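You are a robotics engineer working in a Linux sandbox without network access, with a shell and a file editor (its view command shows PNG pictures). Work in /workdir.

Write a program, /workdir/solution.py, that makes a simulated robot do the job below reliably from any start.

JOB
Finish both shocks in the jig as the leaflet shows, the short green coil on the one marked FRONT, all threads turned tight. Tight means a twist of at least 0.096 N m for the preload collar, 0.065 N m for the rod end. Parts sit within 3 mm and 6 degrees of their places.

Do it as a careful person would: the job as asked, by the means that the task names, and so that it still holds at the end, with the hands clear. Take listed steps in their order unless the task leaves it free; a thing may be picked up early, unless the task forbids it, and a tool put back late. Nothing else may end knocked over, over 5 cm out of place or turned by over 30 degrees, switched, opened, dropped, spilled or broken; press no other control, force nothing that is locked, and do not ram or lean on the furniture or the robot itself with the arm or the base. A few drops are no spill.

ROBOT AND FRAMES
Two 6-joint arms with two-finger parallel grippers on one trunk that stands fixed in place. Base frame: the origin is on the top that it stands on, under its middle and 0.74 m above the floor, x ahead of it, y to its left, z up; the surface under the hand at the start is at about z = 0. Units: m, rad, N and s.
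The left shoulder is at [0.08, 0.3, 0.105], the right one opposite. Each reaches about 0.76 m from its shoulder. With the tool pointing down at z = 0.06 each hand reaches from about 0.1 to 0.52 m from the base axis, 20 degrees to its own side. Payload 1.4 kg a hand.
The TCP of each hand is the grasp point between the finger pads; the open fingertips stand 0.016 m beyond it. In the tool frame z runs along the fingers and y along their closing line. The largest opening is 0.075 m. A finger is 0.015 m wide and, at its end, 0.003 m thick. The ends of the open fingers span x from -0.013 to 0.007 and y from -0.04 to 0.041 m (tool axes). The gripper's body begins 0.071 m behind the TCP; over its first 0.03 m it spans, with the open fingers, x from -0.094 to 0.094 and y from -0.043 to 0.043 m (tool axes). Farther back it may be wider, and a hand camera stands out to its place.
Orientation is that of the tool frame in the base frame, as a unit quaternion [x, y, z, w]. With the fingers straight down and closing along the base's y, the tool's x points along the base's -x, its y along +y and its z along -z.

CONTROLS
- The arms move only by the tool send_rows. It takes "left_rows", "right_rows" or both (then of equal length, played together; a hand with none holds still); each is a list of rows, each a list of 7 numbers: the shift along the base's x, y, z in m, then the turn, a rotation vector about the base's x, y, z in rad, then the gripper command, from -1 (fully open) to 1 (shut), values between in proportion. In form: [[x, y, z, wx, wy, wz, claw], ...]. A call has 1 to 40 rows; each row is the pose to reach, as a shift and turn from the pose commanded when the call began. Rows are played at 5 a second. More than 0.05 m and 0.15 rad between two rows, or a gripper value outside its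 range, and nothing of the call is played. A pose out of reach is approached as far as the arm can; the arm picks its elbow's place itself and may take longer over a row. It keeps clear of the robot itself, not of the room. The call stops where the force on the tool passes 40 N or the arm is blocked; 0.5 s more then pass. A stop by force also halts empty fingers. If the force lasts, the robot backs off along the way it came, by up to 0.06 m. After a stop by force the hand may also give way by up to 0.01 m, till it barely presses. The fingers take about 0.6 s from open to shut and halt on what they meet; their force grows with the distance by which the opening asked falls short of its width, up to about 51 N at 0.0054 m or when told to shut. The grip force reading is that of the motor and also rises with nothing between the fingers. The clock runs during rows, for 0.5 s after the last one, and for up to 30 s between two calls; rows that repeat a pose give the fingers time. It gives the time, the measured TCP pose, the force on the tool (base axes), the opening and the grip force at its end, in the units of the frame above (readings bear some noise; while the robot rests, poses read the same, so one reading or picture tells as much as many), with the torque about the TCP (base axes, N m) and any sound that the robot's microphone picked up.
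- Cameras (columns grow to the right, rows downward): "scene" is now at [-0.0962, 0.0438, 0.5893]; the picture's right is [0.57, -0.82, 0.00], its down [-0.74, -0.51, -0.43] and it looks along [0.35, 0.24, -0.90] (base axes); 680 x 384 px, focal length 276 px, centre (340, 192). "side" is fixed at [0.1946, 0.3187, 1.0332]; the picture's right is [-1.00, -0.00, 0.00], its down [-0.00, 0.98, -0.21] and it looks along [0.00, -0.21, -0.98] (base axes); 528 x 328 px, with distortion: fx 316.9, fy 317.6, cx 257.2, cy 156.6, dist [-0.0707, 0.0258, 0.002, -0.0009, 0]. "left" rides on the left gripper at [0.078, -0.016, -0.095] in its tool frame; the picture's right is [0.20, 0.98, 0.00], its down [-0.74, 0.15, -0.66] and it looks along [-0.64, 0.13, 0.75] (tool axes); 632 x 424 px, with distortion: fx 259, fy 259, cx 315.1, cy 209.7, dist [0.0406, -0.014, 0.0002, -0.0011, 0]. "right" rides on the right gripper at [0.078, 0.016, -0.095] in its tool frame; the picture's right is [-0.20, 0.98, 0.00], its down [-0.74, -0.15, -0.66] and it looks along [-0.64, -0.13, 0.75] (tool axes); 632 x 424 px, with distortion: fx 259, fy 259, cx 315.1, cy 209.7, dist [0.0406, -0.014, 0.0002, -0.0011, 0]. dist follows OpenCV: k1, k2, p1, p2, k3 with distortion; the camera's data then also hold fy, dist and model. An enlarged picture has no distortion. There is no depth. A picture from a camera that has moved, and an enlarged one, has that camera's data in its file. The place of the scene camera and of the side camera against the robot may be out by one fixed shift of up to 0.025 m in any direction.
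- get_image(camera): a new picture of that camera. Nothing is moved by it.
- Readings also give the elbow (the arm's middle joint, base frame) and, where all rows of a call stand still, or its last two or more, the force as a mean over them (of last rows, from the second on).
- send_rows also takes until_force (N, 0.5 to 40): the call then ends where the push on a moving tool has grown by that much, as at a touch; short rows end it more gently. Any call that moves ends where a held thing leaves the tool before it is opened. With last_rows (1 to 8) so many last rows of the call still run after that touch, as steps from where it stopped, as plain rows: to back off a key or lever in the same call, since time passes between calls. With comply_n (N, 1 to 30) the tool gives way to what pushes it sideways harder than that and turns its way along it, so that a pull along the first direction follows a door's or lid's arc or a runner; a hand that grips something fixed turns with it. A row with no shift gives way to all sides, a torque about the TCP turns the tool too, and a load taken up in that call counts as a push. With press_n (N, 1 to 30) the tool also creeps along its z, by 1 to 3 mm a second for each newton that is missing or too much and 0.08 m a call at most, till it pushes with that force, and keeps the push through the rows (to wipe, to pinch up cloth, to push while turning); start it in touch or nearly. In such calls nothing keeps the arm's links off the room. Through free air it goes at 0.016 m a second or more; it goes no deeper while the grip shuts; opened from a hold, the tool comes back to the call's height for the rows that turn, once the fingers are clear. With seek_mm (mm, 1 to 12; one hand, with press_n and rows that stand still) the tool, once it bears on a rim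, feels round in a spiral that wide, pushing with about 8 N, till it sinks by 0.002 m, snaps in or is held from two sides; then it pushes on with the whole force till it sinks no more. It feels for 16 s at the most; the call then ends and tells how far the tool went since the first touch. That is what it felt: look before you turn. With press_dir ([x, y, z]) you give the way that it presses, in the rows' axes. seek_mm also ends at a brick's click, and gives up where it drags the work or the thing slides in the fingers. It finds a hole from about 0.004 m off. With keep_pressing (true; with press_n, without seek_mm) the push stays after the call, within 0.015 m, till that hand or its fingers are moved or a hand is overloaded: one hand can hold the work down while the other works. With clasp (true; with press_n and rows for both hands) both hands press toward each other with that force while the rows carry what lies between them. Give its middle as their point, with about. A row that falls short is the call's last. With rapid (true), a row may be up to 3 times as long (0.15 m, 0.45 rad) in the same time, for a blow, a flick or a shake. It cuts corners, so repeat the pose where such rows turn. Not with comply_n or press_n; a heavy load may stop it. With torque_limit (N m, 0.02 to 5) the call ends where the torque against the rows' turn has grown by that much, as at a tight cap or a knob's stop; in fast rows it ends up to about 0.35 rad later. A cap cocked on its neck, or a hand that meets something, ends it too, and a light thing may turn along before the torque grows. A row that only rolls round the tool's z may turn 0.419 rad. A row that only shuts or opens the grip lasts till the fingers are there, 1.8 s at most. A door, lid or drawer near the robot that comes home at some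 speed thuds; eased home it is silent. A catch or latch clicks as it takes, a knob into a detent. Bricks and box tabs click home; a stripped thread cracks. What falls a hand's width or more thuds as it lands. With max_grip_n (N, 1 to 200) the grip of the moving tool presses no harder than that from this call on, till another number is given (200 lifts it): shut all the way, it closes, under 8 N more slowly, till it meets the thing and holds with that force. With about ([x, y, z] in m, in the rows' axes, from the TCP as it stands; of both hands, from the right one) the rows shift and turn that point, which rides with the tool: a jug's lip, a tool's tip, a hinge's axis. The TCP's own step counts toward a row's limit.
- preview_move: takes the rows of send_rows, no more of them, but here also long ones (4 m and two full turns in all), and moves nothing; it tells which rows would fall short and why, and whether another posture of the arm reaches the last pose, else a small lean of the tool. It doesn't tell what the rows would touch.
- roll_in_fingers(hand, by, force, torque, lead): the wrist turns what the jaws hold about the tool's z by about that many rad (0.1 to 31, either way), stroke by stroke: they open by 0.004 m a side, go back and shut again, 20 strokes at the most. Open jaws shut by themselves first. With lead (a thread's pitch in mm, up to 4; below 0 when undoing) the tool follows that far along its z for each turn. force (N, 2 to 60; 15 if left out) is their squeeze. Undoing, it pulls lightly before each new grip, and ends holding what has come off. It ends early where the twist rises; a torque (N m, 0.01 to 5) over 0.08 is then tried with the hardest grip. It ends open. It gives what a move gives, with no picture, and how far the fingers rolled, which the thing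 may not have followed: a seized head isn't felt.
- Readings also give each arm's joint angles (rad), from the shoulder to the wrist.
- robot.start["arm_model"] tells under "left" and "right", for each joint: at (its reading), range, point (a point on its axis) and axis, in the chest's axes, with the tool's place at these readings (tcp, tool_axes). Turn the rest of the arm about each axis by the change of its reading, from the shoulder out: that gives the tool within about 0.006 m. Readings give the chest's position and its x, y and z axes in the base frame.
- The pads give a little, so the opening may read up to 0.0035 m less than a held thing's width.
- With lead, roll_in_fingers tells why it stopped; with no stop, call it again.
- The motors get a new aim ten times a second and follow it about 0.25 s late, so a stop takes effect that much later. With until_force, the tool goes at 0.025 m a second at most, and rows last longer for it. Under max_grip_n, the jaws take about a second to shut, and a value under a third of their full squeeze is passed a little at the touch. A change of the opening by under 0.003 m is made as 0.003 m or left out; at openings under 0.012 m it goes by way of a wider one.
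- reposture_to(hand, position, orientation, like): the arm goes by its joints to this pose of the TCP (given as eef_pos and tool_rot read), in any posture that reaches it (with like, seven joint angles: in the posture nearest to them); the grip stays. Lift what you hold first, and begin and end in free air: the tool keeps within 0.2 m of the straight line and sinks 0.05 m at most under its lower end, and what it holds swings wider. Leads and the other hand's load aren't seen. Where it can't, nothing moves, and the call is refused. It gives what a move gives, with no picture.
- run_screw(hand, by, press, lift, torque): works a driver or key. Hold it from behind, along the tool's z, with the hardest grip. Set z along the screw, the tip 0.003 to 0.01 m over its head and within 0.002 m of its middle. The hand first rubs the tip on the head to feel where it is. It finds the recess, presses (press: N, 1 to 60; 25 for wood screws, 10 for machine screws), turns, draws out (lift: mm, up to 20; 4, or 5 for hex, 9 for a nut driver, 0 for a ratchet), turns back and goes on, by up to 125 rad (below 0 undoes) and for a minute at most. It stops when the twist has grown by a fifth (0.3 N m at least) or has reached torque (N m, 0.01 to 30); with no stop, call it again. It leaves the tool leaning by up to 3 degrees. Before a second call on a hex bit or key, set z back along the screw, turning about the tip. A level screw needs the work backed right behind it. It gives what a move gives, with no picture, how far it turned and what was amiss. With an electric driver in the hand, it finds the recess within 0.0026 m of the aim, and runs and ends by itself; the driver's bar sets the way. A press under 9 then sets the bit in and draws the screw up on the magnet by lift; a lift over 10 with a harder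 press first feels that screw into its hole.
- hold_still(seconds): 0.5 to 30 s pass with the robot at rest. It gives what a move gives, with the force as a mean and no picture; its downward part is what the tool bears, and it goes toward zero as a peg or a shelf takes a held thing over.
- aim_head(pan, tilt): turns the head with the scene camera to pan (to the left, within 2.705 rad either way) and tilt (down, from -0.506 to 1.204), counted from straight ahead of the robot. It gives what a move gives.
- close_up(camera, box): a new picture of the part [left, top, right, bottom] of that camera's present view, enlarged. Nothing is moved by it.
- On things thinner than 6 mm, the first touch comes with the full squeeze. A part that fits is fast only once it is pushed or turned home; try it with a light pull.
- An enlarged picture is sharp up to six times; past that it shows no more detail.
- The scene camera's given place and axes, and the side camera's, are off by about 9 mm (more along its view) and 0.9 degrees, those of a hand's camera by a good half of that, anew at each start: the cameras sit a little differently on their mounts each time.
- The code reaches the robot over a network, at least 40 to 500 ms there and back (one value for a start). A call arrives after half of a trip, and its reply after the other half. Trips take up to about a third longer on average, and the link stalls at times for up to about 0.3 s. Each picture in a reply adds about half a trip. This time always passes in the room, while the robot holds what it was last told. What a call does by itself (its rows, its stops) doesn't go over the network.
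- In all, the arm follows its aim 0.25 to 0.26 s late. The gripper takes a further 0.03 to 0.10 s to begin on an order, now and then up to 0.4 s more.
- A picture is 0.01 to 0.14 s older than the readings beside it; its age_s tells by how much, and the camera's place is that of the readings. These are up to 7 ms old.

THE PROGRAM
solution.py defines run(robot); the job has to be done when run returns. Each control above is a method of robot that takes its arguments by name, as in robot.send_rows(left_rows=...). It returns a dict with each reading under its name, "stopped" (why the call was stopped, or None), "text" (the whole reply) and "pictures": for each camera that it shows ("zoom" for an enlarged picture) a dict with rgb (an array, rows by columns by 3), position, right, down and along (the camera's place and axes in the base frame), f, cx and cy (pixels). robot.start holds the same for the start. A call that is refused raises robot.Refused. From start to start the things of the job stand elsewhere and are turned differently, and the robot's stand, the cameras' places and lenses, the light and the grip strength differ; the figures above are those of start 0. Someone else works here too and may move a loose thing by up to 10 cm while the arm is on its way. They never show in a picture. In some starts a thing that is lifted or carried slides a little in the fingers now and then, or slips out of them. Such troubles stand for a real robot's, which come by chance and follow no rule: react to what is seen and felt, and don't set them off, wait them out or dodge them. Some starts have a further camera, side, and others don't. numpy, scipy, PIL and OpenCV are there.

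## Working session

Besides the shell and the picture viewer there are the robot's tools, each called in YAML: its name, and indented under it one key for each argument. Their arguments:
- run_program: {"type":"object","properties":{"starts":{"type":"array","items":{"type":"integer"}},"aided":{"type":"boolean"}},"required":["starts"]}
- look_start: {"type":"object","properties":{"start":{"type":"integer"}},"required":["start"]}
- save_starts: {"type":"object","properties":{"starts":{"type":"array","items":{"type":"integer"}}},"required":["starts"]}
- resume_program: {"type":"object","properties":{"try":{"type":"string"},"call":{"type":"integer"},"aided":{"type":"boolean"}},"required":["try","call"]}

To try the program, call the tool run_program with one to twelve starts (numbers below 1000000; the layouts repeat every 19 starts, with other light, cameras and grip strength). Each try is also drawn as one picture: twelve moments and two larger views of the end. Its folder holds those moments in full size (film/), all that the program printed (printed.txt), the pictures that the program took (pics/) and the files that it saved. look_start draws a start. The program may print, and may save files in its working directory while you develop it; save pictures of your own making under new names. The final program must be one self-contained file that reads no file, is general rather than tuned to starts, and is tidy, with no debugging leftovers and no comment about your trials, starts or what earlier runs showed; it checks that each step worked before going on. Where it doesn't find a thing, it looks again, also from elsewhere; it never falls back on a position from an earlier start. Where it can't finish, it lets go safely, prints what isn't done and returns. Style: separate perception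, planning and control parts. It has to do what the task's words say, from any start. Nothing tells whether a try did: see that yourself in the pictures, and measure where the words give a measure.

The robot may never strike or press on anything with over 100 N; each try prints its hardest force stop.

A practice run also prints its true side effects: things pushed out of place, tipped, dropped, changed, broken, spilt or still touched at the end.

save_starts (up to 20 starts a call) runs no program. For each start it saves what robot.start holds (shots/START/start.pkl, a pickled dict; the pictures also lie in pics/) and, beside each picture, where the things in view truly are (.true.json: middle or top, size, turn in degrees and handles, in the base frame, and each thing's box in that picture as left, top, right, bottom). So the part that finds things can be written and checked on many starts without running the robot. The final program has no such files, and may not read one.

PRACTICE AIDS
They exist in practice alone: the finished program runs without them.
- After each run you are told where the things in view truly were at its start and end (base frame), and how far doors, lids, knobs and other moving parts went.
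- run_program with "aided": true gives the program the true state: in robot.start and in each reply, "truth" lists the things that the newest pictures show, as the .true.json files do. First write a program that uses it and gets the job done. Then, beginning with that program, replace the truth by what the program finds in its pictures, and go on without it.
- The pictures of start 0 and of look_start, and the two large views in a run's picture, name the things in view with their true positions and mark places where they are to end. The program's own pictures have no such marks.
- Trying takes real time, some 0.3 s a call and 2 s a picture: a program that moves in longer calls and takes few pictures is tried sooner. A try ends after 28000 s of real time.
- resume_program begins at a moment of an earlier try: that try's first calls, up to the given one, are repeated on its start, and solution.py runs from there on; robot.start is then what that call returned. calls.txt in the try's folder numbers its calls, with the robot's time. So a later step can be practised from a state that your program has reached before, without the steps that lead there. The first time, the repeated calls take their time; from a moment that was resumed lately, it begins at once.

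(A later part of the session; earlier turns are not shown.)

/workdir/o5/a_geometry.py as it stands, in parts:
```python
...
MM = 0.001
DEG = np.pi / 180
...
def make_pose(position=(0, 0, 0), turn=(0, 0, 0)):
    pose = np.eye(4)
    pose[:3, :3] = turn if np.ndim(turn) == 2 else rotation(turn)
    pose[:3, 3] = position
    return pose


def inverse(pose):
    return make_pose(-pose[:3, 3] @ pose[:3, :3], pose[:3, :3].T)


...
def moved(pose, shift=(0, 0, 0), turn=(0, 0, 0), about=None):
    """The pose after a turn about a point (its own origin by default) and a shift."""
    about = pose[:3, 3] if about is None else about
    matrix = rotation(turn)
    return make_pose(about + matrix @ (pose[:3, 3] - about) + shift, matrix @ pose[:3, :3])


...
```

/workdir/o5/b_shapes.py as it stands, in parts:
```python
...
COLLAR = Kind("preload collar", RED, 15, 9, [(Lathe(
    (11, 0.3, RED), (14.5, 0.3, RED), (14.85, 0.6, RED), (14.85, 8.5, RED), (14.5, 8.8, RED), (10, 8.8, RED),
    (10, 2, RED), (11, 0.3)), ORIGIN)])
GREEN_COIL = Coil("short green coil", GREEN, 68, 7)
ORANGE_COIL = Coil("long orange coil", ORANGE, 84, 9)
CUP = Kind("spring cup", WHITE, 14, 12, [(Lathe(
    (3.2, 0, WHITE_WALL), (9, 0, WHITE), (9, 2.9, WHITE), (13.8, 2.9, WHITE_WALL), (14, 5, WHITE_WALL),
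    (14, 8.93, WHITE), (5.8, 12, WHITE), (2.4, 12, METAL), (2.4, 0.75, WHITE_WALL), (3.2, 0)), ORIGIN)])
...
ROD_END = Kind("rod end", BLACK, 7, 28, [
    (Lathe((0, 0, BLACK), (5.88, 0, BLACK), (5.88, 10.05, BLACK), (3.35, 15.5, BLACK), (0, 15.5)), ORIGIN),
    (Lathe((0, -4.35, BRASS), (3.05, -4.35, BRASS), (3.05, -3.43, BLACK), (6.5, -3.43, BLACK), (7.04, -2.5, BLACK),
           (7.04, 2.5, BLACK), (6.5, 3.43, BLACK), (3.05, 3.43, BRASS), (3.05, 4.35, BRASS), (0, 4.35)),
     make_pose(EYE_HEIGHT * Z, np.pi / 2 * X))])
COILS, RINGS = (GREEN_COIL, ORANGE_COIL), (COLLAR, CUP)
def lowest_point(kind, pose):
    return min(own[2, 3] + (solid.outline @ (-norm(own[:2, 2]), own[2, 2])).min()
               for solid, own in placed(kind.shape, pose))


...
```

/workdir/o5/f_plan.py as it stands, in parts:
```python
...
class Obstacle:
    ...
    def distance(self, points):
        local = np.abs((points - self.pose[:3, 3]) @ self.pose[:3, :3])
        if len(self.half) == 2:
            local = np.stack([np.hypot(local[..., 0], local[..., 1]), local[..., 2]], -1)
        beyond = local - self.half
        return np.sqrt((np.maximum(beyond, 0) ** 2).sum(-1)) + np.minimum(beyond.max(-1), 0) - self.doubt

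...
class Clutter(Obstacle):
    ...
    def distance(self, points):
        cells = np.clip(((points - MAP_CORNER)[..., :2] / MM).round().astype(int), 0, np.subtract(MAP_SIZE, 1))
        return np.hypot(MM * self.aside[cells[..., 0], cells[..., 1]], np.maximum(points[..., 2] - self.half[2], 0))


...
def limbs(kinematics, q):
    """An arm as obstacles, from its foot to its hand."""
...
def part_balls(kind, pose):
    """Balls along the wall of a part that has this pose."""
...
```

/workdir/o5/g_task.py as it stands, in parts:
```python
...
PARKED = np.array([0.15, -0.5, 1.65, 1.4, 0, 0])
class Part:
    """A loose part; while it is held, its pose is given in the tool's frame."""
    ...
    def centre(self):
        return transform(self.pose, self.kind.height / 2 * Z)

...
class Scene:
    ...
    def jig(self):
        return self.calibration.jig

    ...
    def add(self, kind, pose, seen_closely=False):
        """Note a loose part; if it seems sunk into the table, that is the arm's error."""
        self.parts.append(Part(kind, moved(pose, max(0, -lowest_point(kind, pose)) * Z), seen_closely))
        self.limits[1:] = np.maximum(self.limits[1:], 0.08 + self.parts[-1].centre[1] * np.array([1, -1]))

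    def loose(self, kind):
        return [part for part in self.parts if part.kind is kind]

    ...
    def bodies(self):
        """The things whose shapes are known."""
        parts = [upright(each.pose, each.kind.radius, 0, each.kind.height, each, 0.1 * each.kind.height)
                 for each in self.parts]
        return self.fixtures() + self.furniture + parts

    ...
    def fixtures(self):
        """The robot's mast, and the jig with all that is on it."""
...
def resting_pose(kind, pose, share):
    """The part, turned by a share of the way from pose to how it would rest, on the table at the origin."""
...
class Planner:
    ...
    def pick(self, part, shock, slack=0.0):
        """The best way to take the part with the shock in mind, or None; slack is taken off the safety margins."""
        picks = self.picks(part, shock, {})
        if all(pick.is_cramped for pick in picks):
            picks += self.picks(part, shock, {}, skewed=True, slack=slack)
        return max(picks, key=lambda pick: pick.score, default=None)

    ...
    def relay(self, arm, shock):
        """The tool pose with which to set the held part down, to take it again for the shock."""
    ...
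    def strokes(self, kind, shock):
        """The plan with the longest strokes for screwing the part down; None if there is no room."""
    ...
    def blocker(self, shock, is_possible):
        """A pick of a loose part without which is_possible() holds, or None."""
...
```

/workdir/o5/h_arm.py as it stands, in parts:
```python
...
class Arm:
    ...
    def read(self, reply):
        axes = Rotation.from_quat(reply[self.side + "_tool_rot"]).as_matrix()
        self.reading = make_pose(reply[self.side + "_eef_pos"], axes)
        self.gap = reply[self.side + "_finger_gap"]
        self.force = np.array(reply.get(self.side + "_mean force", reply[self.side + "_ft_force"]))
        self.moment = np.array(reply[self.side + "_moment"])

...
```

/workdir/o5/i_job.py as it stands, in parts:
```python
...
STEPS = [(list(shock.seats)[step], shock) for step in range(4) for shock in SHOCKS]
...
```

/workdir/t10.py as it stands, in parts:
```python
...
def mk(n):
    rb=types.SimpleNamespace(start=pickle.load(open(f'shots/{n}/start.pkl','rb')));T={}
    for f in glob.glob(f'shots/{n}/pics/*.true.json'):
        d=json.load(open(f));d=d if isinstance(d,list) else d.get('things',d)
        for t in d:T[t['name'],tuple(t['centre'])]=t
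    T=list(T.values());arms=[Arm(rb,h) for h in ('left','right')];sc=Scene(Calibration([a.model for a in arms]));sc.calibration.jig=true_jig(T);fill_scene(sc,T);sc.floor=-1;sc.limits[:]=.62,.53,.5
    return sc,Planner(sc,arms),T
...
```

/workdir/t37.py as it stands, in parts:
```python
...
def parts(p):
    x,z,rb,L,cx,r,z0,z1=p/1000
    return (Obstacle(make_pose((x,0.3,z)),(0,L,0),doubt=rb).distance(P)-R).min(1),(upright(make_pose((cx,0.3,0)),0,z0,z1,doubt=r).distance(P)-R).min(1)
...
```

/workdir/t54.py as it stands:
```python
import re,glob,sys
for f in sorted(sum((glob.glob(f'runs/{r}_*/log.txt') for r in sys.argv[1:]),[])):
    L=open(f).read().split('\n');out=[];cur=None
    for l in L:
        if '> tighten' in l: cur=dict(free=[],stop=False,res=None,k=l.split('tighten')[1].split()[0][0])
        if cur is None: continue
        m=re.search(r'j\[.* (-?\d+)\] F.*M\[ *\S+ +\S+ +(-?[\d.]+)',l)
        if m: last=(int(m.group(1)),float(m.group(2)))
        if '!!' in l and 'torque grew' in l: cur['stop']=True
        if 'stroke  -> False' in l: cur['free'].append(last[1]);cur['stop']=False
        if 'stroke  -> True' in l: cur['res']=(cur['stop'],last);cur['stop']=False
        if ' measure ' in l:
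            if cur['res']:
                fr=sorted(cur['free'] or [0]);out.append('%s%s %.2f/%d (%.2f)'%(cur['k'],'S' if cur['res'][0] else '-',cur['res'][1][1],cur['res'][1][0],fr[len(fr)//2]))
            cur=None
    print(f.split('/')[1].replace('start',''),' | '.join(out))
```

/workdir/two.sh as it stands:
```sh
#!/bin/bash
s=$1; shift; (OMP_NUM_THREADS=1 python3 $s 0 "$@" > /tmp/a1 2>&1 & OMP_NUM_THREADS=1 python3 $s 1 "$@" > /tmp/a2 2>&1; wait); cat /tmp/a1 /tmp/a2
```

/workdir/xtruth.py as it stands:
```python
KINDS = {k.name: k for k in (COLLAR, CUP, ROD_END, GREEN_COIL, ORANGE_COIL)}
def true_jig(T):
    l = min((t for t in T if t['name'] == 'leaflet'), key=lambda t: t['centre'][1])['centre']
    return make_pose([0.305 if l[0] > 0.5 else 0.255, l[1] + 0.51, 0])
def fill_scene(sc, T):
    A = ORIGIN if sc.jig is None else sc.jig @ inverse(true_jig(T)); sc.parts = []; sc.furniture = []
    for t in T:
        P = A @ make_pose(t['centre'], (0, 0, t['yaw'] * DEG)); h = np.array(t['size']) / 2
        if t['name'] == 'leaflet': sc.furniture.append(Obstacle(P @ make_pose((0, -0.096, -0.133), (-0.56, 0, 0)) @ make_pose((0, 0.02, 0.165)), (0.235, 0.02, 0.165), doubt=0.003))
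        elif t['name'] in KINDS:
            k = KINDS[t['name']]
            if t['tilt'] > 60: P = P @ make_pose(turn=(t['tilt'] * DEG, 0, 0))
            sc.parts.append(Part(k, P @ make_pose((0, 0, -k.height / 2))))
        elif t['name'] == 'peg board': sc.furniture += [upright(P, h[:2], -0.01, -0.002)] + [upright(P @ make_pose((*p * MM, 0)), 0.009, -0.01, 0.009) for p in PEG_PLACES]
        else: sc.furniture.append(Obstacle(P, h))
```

```bash
cd /workdir && cat > t56.py <<'E'
import sys
ARG=sys.argv[1:];sys.argv=sys.argv[:1]
exec(open('t10.py').read())
POOL={}
for n in range(19):
    sc,pl,T=mk(n)
    for p in sc.parts: POOL.setdefault(p.kind,[]).append(p.centre-sc.jig[:3,3])
def layout(seed):
    r=np.random.default_rng(seed);sc,pl,T=mk(seed%19);sc.parts=[]
    feet=[o for a in pl.arms for o in limbs(a.kinematics,PARKED)[:2]]
    for kind in (COLLAR,COLLAR,GREEN_COIL,ORANGE_COIL,CUP,CUP,ROD_END,ROD_END):
        while True:
            pool=POOL[kind] if kind in COILS else POOL[COLLAR]+POOL[CUP]+POOL[ROD_END]
            c=(sc.jig[:3,3]+pool[r.integers(len(pool))]+r.uniform(-.025,.025,3))*(1,1,0)
            tilt=98 if kind is ROD_END else 90*(kind in COILS and r.random()<.27)
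            P=make_pose(c,(0,0,r.uniform(0,7)))@make_pose(turn=(tilt*DEG,0,0))@make_pose((0,0,-kind.height/2));P=moved(P,-lowest_point(kind,P)*Z)
            B=part_balls(kind,P)
            def room(O): return min([(o.distance(B[:,:3])-B[:,3]).min() for o in O]+[1])
            if room(sc.fixtures())>.006 and room(feet)>.025 and room([o for o in sc.furniture if o.half[-1]>.05])>.022 and room(sc.bodies())>.002 and c[0]>.05 and abs(c[1])<.46: break
        sc.parts.append(Part(kind,P))
    return sc,pl
def hold(p): p.arm.pick=p;p.arm.gap=p.opening-.008;p.arm.held=Part(p.part.kind,inverse(p.tool)@p.pose)
def shift(sc,pl,p,shock):
    sc.parts.remove(p.part);hold(p);P=pl.relay(p.arm,shock)@p.arm.held.pose;p.arm.held=None;k=p.part.kind
    sc.add(k,moved(resting_pose(k,P,1),Part(k,P).centre*(1,1,0)))
def play(seed):
    sc,pl=layout(seed);out=[]
    for kind,shock in STEPS:
        nm=kind.name.split()[-1]
        def best(slack=0.): return max(filter(None,[pl.pick(p,shock,slack) for p in sc.loose(kind)]),key=lambda p:p.score,default=None)
        for tries in range(5):
            p=best()
            if not p: p=pl.blocker(shock,best);out+=[nm+':blocker']*bool(p)
            for sl in (3,7):
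                if not p: p=best(sl*MM);out+=['%s:slack%d%s'%(nm,sl,((p.part.centre)[:2]*1000).round())] if p else []
            if not p: return out+['FAIL '+nm,*[str((q.centre[:2]*1000).round()) for q in sc.loose(kind)],'jig',str(sc.jig[:2,3]*1000)]
            if p.direct and p.part.kind is kind: sc.parts.remove(p.part);break
            if p.score<0: out.append('%s:%.1f'%(nm,p.score))
            shift(sc,pl,p,shock)
        else: return out+['FAIL loop '+nm]
        sc.mounted[shock].append(kind)
        if kind in (COLLAR,ROD_END):
            sw=lambda:getattr(pl.strokes(kind,shock),'sweep',0)/DEG
            for tries in range(5):
                b=sw()<55 and pl.blocker(shock,lambda:sw()>55)
                if not b: break
                shift(sc,pl,b,shock)
            else: return out+['FAIL blockerloop']
            if sw()==0: return out+['FAIL turn '+nm+shock.name]
            if sw()<55: out.append('%s:sweep%d'%(nm,sw()))
    return out
if ARG:
  for seed in range(int(ARG[1])+int(ARG[0]),int(ARG[2]),2):
    try: o=play(seed)
    except Setback as e: o=['FAIL',str(e)]
    print(seed,*o,flush=True)
E
./two.sh t56.py 0 114 | awk 'NF>1' | sort -n
```

```text
Still running in the background as job /tmp/bash_jobs.1000/7694616862be (pid 14893).
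```

```bash
cd /workdir; cat /tmp/bash_jobs.1000/7694616862be/stdout | tail -130; cat /tmp/bash_jobs.1000/7694616862be/stderr | tail; cat t56.py
```

```text
3 cup:slack3[69. 11.] cup:-0.2
14 collar:-1.0
53 cup:-0.9
99 collar:-0.6
112 collar:blocker
import sys
ARG=sys.argv[1:];sys.argv=sys.argv[:1]
exec(open('t10.py').read())
POOL={}
for n in range(19):
    sc,pl,T=mk(n)
    for p in sc.parts: POOL.setdefault(p.kind,[]).append(p.centre-sc.jig[:3,3])
def layout(seed):
    r=np.random.default_rng(seed);sc,pl,T=mk(seed%19);sc.parts=[]
    feet=[o for a in pl.arms for o in limbs(a.kinematics,PARKED)[:2]]
    for kind in (COLLAR,COLLAR,GREEN_COIL,ORANGE_COIL,CUP,CUP,ROD_END,ROD_END):
        while True:
            pool=POOL[kind] if kind in COILS else POOL[COLLAR]+POOL[CUP]+POOL[ROD_END]
            c=(sc.jig[:3,3]+pool[r.integers(len(pool))]+r.uniform(-.025,.025,3))*(1,1,0)
            tilt=98 if kind is ROD_END else 90*(kind in COILS and r.random()<.27)
            P=make_pose(c,(0,0,r.uniform(0,7)))@make_pose(turn=(tilt*DEG,0,0))@make_pose((0,0,-kind.height/2));P=moved(P,-lowest_point(kind,P)*Z)
            B=part_balls(kind,P)
            def room(O): return min([(o.distance(B[:,:3])-B[:,3]).min() for o in O]+[1])
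            if room(sc.fixtures())>.006 and room(feet)>.025 and room([o for o in sc.furniture if o.half[-1]>.05])>.022 and room(sc.bodies())>.002 and c[0]>.05 and abs(c[1])<.46: break
        sc.parts.append(Part(kind,P))
    return sc,pl
def hold(p): p.arm.pick=p;p.arm.gap=p.opening-.008;p.arm.held=Part(p.part.kind,inverse(p.tool)@p.pose)
def shift(sc,pl,p,shock):
    sc.parts.remove(p.part);hold(p);P=pl.relay(p.arm,shock)@p.arm.held.pose;p.arm.held=None;k=p.part.kind
    sc.add(k,moved(resting_pose(k,P,1),Part(k,P).centre*(1,1,0)))
def play(seed):
    sc,pl=layout(seed);out=[]
    for kind,shock in STEPS:
        nm=kind.name.split()[-1]
        def best(slack=0.): return max(filter(None,[pl.pick(p,shock,slack) for p in sc.loose(kind)]),key=lambda p:p.score,default=None)
        for tries in range(5):
            p=best()
            if not p: p=pl.blocker(shock,best);out+=[nm+':blocker']*bool(p)
            for sl in (3,7):
                if not p: p=best(sl*MM);out+=['%s:slack%d%s'%(nm,sl,((p.part.centre)[:2]*1000).round())] if p else []
            if not p: return out+['FAIL '+nm,*[str((q.centre[:2]*1000).round()) for q in sc.loose(kind)],'jig',str(sc.jig[:2,3]*1000)]
            if p.direct and p.part.kind is kind: sc.parts.remove(p.part);break
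            if p.score<0: out.append('%s:%.1f'%(nm,p.score))
            shift(sc,pl,p,shock)
        else: return out+['FAIL loop '+nm]
        sc.mounted[shock].append(kind)
        if kind in (COLLAR,ROD_END):
            sw=lambda:getattr(pl.strokes(kind,shock),'sweep',0)/DEG
            for tries in range(5):
                b=sw()<55 and pl.blocker(shock,lambda:sw()>55)
                if not b: break
                shift(sc,pl,b,shock)
            else: return out+['FAIL blockerloop']
            if sw()==0: return out+['FAIL turn '+nm+shock.name]
            if sw()<55: out.append('%s:sweep%d'%(nm,sw()))
    return out
if ARG:
  for seed in range(int(ARG[1])+int(ARG[0]),int(ARG[2]),2):
    try: o=play(seed)
    except Setback as e: o=['FAIL',str(e)]
    print(seed,*o,flush=True)
```

```bash
cd /workdir; wc -l src/*.py; diff -r src o5 && echo same; cat src/a_geometry.py src/b_shapes.py
```

```text
   187 src/a_geometry.py
   177 src/b_shapes.py
   257 src/c_vision.py
   110 src/d_calib.py
   241 src/e_survey.py
   192 src/f_plan.py
   421 src/g_task.py
   197 src/h_arm.py
   573 src/i_job.py
  2355 total
same
"""Assemble two model-car shocks in a jig: collars, coils, spring cups, rod ends."""
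import contextlib
import functools
import itertools

import cv2
import numpy as np
from scipy.linalg import block_diag
from scipy.spatial import ConvexHull
from scipy.spatial.transform import Rotation

MM = 0.001
DEG = np.pi / 180
X, Y, Z = np.eye(3)

# =============================================================================
# Geometry: a pose is a 4 x 4 matrix
# =============================================================================


def norm(v):
    return float(np.sqrt(np.dot(v, v)))


def unit(v):
    return v / np.maximum(np.linalg.norm(v, axis=-1, keepdims=True), 1e-12)


def skew(v):
    return np.array([[0, -v[2], v[1]], [v[2], 0, -v[0]], [-v[1], v[0], 0]])


def rotation(vector):
    angle = norm(vector)
    if angle < 1e-12:
        return np.eye(3)
    k = skew(vector) / angle
    return np.eye(3) + np.sin(angle) * k + (1 - np.cos(angle)) * k @ k


def rotation_vector(matrix):
    axis = 0.5 * (matrix - matrix.T)[(2, 0, 1), (1, 2, 0)]
    sine, cosine = norm(axis), 0.5 * (np.trace(matrix[:3, :3]) - 1)
    if cosine < -0.99:
        return Rotation.from_matrix(matrix[:3, :3]).as_rotvec()
    return axis * (np.arctan2(sine, cosine) / sine if sine > 1e-9 else 1.0)


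def swing(a, b):
    """The shortest rotation vector that takes direction a to direction b."""
    axis = np.cross(a, b)
    return unit(axis) * np.arctan2(norm(axis), np.dot(a, b))


def make_pose(position=(0, 0, 0), turn=(0, 0, 0)):
    pose = np.eye(4)
    pose[:3, :3] = turn if np.ndim(turn) == 2 else rotation(turn)
    pose[:3, 3] = position
    return pose


def inverse(pose):
    return make_pose(-pose[:3, 3] @ pose[:3, :3], pose[:3, :3].T)


def transform(pose, points):
    return np.asarray(points) @ pose[:3, :3].T + pose[:3, 3]


def moved(pose, shift=(0, 0, 0), turn=(0, 0, 0), about=None):
    """The pose after a turn about a point (its own origin by default) and a shift."""
    about = pose[:3, 3] if about is None else about
    matrix = rotation(turn)
    return make_pose(about + matrix @ (pose[:3, 3] - about) + shift, matrix @ pose[:3, :3])


def difference(goal, pose):
    """The shift and turn, as six numbers, that take pose to goal."""
    return np.r_[goal[:3, 3] - pose[:3, 3], rotation_vector(goal[:3, :3] @ pose[:3, :3].T)]


def straight(start, goal, shift, turn):
    """Poses from start to goal, in equal steps of at most that shift and turn."""
    change = difference(goal, start)
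    count = 1 + int(max(norm(change[:3]) / shift, norm(change[3:]) / turn))
    return [moved(start, *(share * change).reshape(2, 3)) for share in np.linspace(0, 1, count + 1)]


def spun(angles):
    """A stack of poses turned about z."""
    return np.array([make_pose(turn=angle * Z) for angle in angles])


def cube(centre, half):
    return centre + half * np.array(list(itertools.product((-1, 1), repeat=3)))


def ramp(value, zero, one):
    return np.clip((value - zero) / (one - zero), 0, 1)


class Lathe:
    """A solid of revolution. Its outline runs counter-clockwise as (radius, height, material) in mm."""

    def __init__(self, *outline):
        self.outline = MM * np.array([corner[:2] for corner in outline], float)
        self.materials = np.array([corner[2] for corner in outline[:-1]])

    def contours(self, eye, spacing):
        """Points and tangents along the rims and the silhouette lines."""
        points, tangents = [], []
        for radius, height in np.unique(self.outline, axis=0):
            if radius > 0:
                angle = np.linspace(0, 2 * np.pi, max(12, int(2 * np.pi * radius / spacing)), endpoint=False)
                points.append(np.c_[radius * np.cos(angle), radius * np.sin(angle), 0 * angle + height])
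                tangents.append(np.c_[-np.sin(angle), np.cos(angle), 0 * angle])
        for (r0, z0), (r1, z1) in zip(self.outline, self.outline[1:]):
            cosine = (r0 + (r1 - r0) * (eye[2] - z0) / (z1 - z0)) / max(norm(eye[:2]), 1e-9) if z1 != z0 else 2
            for side in (-1, 1) if abs(cosine) < 1 else ():
                angle = np.arctan2(eye[1], eye[0]) + side * np.arccos(cosine)
                out = np.array([np.cos(angle), np.sin(angle), 0])
                line, tangent = sample_line(r0 * out + z0 * Z, r1 * out + z1 * Z, spacing)
                points.append(line)
                tangents.append(tangent)
        return np.vstack(points), np.vstack(tangents)

    def cast(self, eye, rays):
        """Distance and material of the first hit of each ray."""
        (r0, z0), (r1, z1) = self.outline[:-1].T[..., None], self.outline[1:].T[..., None]
        flat = z1 == z0
        slope = (r1 - r0) / np.where(flat, 1, z1 - z0)
        base, gain = r0 + slope * (eye[2] - z0), slope * rays[:, 2]
        across, along = (rays[:, :2] ** 2).sum(1), rays[:, :2] @ eye[:2]
        a, b, c = across - gain ** 2, along - base * gain, eye[:2] @ eye[:2] - base ** 2
        with np.errstate(invalid="ignore", divide="ignore"):
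            t = (z0 - eye[2]) / rays[:, 2]
            radius = np.sqrt(eye[:2] @ eye[:2] + 2 * t * along + t * t * across)
            depth = np.where(flat & (t > 0) & ((radius - r0) * (radius - r1) <= 0), t, np.inf)
            for side in (-1, 1):
                t = (side * np.sqrt(b * b - a * c) - b) / a
                height = eye[2] + t * rays[:, 2]
                depth = np.where(~flat & (t > 0) & ((height - z0) * (height - z1) <= 0) & (t < depth), t, depth)
        return depth.min(0), self.materials[depth.argmin(0)]


class Block:
    """The convex hull of corners given in mm."""

    def __init__(self, corners, material):
        self.corners = MM * np.array(corners, float)
        self.material = material
        hull = ConvexHull(self.corners)
        self.planes = np.unique(hull.equations.round(9), axis=0)
        self.edges = [np.intersect1d(hull.simplices[i], hull.simplices[j])
                      for i, others in enumerate(hull.neighbors) for j in others
                      if i < j and hull.equations[i, :3] @ hull.equations[j, :3] < 0.995]

    def contours(self, eye, spacing):
        lines = [sample_line(*self.corners[edge], spacing) for edge in self.edges]
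        return np.vstack([line for line, _ in lines]), np.vstack([tangent for _, tangent in lines])

    def cast(self, eye, rays):
        slope = rays @ self.planes[:, :3].T
        t = -(self.planes[:, :3] @ eye + self.planes[:, 3]) / np.where(slope == 0, 1e-12, slope)
        enter, leave = np.where(slope < 0, t, 0).max(1), np.where(slope >= 0, t, np.inf).min(1)
        return np.where(enter < leave, enter, np.inf), np.full(len(rays), self.material)


def sample_line(start, end, spacing):
    count = max(1, int(norm(end - start) / spacing))
    share = (np.arange(count)[:, None] + 0.5) / count
    return start + share * (end - start), np.tile(unit(end - start), (count, 1))


def placed(shape, pose):
    """A shape is a list of (solid, pose); this gives it in the frame that pose is given in."""
    return [(solid, pose @ own) for solid, own in shape]


def cast(shape, eye, rays):
    depth, material = np.full(len(rays), np.inf), np.zeros(len(rays), int)
    for solid, pose in shape:
        distance, kind = solid.cast((eye - pose[:3, 3]) @ pose[:3, :3], rays @ pose[:3, :3])
        nearer = distance < depth
        depth[nearer], material[nearer] = distance[nearer], kind[nearer]
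    return depth, material


# =============================================================================
# The shapes of the kit and of the fingers
# =============================================================================

NOTHING, METAL, WOOD, WHITE_WALL, WHITE, BRASS, BLACK, GREEN, ORANGE, BLUE, RED = range(11)
ORIGIN = np.eye(4)


def box_shape(half_x, half_y, height, material):
    corners = itertools.product((-half_x, half_x), (-half_y, half_y), (0, height))
    return [(Block(list(corners), material), ORIGIN)]


class Kind:
    """A kind of loose part. Its frame lies in its lower face, with z up its axis as it is mounted."""

    def __init__(self, name, material, radius, height, shape):
        self.name, self.material, self.shape = name, material, shape
        self.radius, self.height = radius * MM, height * MM


class Coil(Kind):
    """A coil spring: its shape is its envelope, and its wire runs round both ends and along a helix."""

    def __init__(self, name, material, height, turns, wire=1.0, mean=12.0, shrink=0.98):
        envelope = Lathe((0, 0, material), (13, 0, material), (13, height, material), (0, height))
        super().__init__(name, material, 13, height, [(envelope, ORIGIN)])
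        self.lead = (height - 2 * wire) * MM / turns
        angle = 2 * np.pi * np.arange(-1 + 1 / 64, turns + 1, 1 / 32)
        rising = (angle > 0) & (angle < 2 * np.pi * turns)
        radius = mean * MM * np.where(rising, shrink, 1)
        self.wire = np.c_[radius * np.cos(angle), radius * np.sin(angle),
                          wire * MM + self.lead * np.clip(angle / (2 * np.pi), 0, turns)]


COLLAR = Kind("preload collar", RED, 15, 9, [(Lathe(
    (11, 0.3, RED), (14.5, 0.3, RED), (14.85, 0.6, RED), (14.85, 8.5, RED), (14.5, 8.8, RED), (10, 8.8, RED),
    (10, 2, RED), (11, 0.3)), ORIGIN)])
GREEN_COIL = Coil("short green coil", GREEN, 68, 7)
ORANGE_COIL = Coil("long orange coil", ORANGE, 84, 9)
CUP = Kind("spring cup", WHITE, 14, 12, [(Lathe(
    (3.2, 0, WHITE_WALL), (9, 0, WHITE), (9, 2.9, WHITE), (13.8, 2.9, WHITE_WALL), (14, 5, WHITE_WALL),
    (14, 8.93, WHITE), (5.8, 12, WHITE), (2.4, 12, METAL), (2.4, 0.75, WHITE_WALL), (3.2, 0)), ORIGIN)])
EYE_HEIGHT = 20.45 * MM
ROD_END = Kind("rod end", BLACK, 7, 28, [
    (Lathe((0, 0, BLACK), (5.88, 0, BLACK), (5.88, 10.05, BLACK), (3.35, 15.5, BLACK), (0, 15.5)), ORIGIN),
    (Lathe((0, -4.35, BRASS), (3.05, -4.35, BRASS), (3.05, -3.43, BLACK), (6.5, -3.43, BLACK), (7.04, -2.5, BLACK),
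           (7.04, 2.5, BLACK), (6.5, 3.43, BLACK), (3.05, 3.43, BRASS), (3.05, 4.35, BRASS), (0, 4.35)),
     make_pose(EYE_HEIGHT * Z, np.pi / 2 * X))])
COILS, RINGS = (GREEN_COIL, ORANGE_COIL), (COLLAR, CUP)


def lowest_point(kind, pose):
    return min(own[2, 3] + (solid.outline @ (-norm(own[:2, 2]), own[2, 2])).min()
               for solid, own in placed(kind.shape, pose))


def end_for_end(kind, pose):
    return pose @ make_pose(kind.height * Z, np.pi * X)


class Shock:
    """One of the two shock bodies, with its measures in the jig's frame."""

    def __init__(self, name, y, body_top, tip, coil):
        self.name, self.body_top, self.tip = name, body_top * MM, tip * MM
        self.frame = make_pose((0, y * MM, 0))
        self.solid = Lathe((0, 24, BLUE), (12.77, 24, BLUE), (12.77, 31.05, BLUE), (11.9, 31.95, BLUE),
                           (9.8, 31.95, BRASS), (9.8, body_top, BRASS), (6.46, body_top + 3, BLACK),
                           (6.46, body_top + 7.95, BLACK), (2.85, body_top + 11.7, BLACK), (2, body_top + 11.7, METAL),
                           (2, tip - 0.7, METAL), (1.3, tip, METAL), (0, tip))
        self.seats = {COLLAR: 32 * MM, coil: 41 * MM, CUP: 37.9 * MM + coil.height, ROD_END: 49.9 * MM + coil.height}


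FRONT, REAR = SHOCKS = Shock("FRONT", 42.1, 75.9, 125.1, GREEN_COIL), Shock("REAR", -42.1, 89.9, 141.0, ORANGE_COIL)
KNOB = Lathe((0, 31.85, BLACK), (8.6, 31.85, BLACK), (8.6, 38.2, BLACK), (0, 38.2))
KNOB_FRAME = make_pose(13.35 * MM * Z, np.pi / 2 * Y)
JIG = box_shape(23.55, 71.7, 24, METAL) + [
    solid for shock in SHOCKS for solid in placed([(shock.solid, ORIGIN), (KNOB, KNOB_FRAME)], shock.frame)]
BOARD_SIZE, PEG_RADIUS = (100, 124), 9  # mm
PEG_PLACES = np.array(list(itertools.product((-27, 27), (-40, -31, 31, 40))))  # for either way round

MAX_GAP = 75 * MM
FINGERTIP = 16 * MM
FINGER_SECTIONS = np.array([  # z, the ends in x, and the inner and outer face in y, in mm
    (16, -5, 7, 0, 2.8), (-11.3, -28.9, 7.1, 0.76, 7.66), (-56, -62.1, 7.4, 3.57, 26.2)])
FINGER_BLOCKS = [
    (Block([(x, side * y, z) for z, *ends in pair for x in ends[:2] for y in ends[2:]], BLACK), side)
    for side in (-1, 1) for pair in zip(FINGER_SECTIONS, FINGER_SECTIONS[1:])]
PALM = [(Block([(x, y, z) for x, z in ((10, -56), (-38, -24), (-100, -24), (-100, -80), (10, -80))
                for y in (-90, 90)], METAL), ORIGIN)]


def finger_shape(gap):
    return [(block, make_pose((0, side * gap / 2, 0))) for block, side in FINGER_BLOCKS]


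# =============================================================================
# The arm's kinematics
# =============================================================================

JOINTS = [0, 1, 3, 4, 5, 6]


def axis_rotations(axis, angles):
    k = skew(axis)
    return np.eye(3) + np.sin(angles)[..., None, None] * k + (1 - np.cos(angles))[..., None, None] * (k @ k)


class Kinematics:
    """Closed-form kinematics: azimuth, three pitch joints, a sideways joint and a roll."""

    def __init__(self, model, chest):
        points, axes = np.array(model["point"])[JOINTS] + chest, np.array(model["axis"])[JOINTS]
        tool = make_pose(model["tcp"] + chest, Rotation.from_matrix(np.transpose(model["tool_axes"])).as_matrix())
        wrist = points[4] + axes[4] * ((points[5] - points[4]) @ axes[4])
        self.base = np.r_[points[0, :2], points[1, 2]]
        self.reach_offset = norm((points[1] - points[0])[:2])
        self.lengths = np.linalg.norm(np.diff([*points[1:4], wrist], axis=0), axis=1)
        self.tool_offset = (tool[:3, 3] - wrist) @ tool[:3, :3]
        joints = self.joints(tool)
        signs = np.sign((self.links(joints)[2] * axes).sum(1))
        limits = joints + signs * (np.array(model["range"])[JOINTS].T - np.array(model["at"])[JOINTS])
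        self.lower, self.upper = limits.min(0), limits.max(0)

    def links(self, q):
        """The tool's pose, and a point and the direction of each joint's axis; q may be a stack."""
        pitches = np.cumsum(q[..., 1:4], axis=-1)
        plane = axis_rotations(Z, q[..., 0])
        out, across = plane[..., 0], plane[..., 1]
        points = [self.base + 0 * out, self.base + self.reach_offset * out]
        for i, length in enumerate(self.lengths):
            pitch = pitches[..., i, None]
            points.append(points[-1] + length * (np.sin(pitch) * out + np.cos(pitch) * Z))
        wrist = plane @ axis_rotations(Y, pitches[..., 2]) @ axis_rotations(X, q[..., 4])
        tool = np.zeros((*q.shape[:-1], 4, 4))
        tool[..., :3, :3] = wrist @ axis_rotations(Z, q[..., 5])
        tool[..., :3, 3] = points[-1] + tool[..., :3, :3] @ self.tool_offset
        tool[..., 3, 3] = 1
        axes = [Z + 0 * out, across, across, across, wrist[..., 0], wrist[..., 2]]
        return tool, np.stack(points + points[-1:], -2), np.stack(axes, -2)

    def pose(self, q):
        return self.links(q)[0]

    def jacobian(self, q, about):
        _, points, axes = self.links(q)
        return np.c_[np.cross(axes, about - points), axes].T

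    def joints(self, tool):
        """The joint angles for a pose or a stack of poses; NaN where it is out of reach."""
        wrist = tool[..., :3, 3] - tool[..., :3, :3] @ self.tool_offset - self.base
        azimuth = np.arctan2(wrist[..., 1], wrist[..., 0])
        local = axis_rotations(Z, -azimuth) @ tool[..., :3, :3]
        pitch = np.arctan2(local[..., 0, 2], local[..., 2, 2]) % (2 * np.pi)
        upper_arm, forearm, hand = self.lengths
        out = np.hypot(wrist[..., 0], wrist[..., 1]) - self.reach_offset - hand * np.sin(pitch)
        up = wrist[..., 2] - hand * np.cos(pitch)
        with np.errstate(invalid="ignore"):
            elbow = np.arccos((out ** 2 + up ** 2 - upper_arm ** 2 - forearm ** 2) / (2 * upper_arm * forearm))
            sideways = -np.arcsin(local[..., 1, 2])
        shoulder = np.arctan2(out, up) - np.arctan2(forearm * np.sin(elbow), upper_arm + forearm * np.cos(elbow))
        roll = np.arctan2(local[..., 1, 0], local[..., 1, 1])
        return np.stack([azimuth, shoulder, elbow, pitch - shoulder - elbow, sideways, roll], -1)

    def margin(self, q):
        """How far the joints are from their ends and a stretched or folded elbow or wrist; -1 if out of reach."""
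        lower, upper = self.lower + (0, 0, 0.3, 0.15, 0.15, 0), self.upper - (0, 0, 0.3, 0, 0.15, 0)
        return np.nan_to_num(np.minimum(q - lower, upper - q).min(-1), nan=-1)


def hand_axes(heading, pitch=0.0, lean=0.0):
    """Tool axes with the camera behind the fingers as seen along heading; pitch lifts the fingers forward."""
    return axis_rotations(Z, np.asarray(heading)) @ axis_rotations(X, np.asarray(lean)) @ axis_rotations(
        Y, np.pi - np.asarray(pitch))
```

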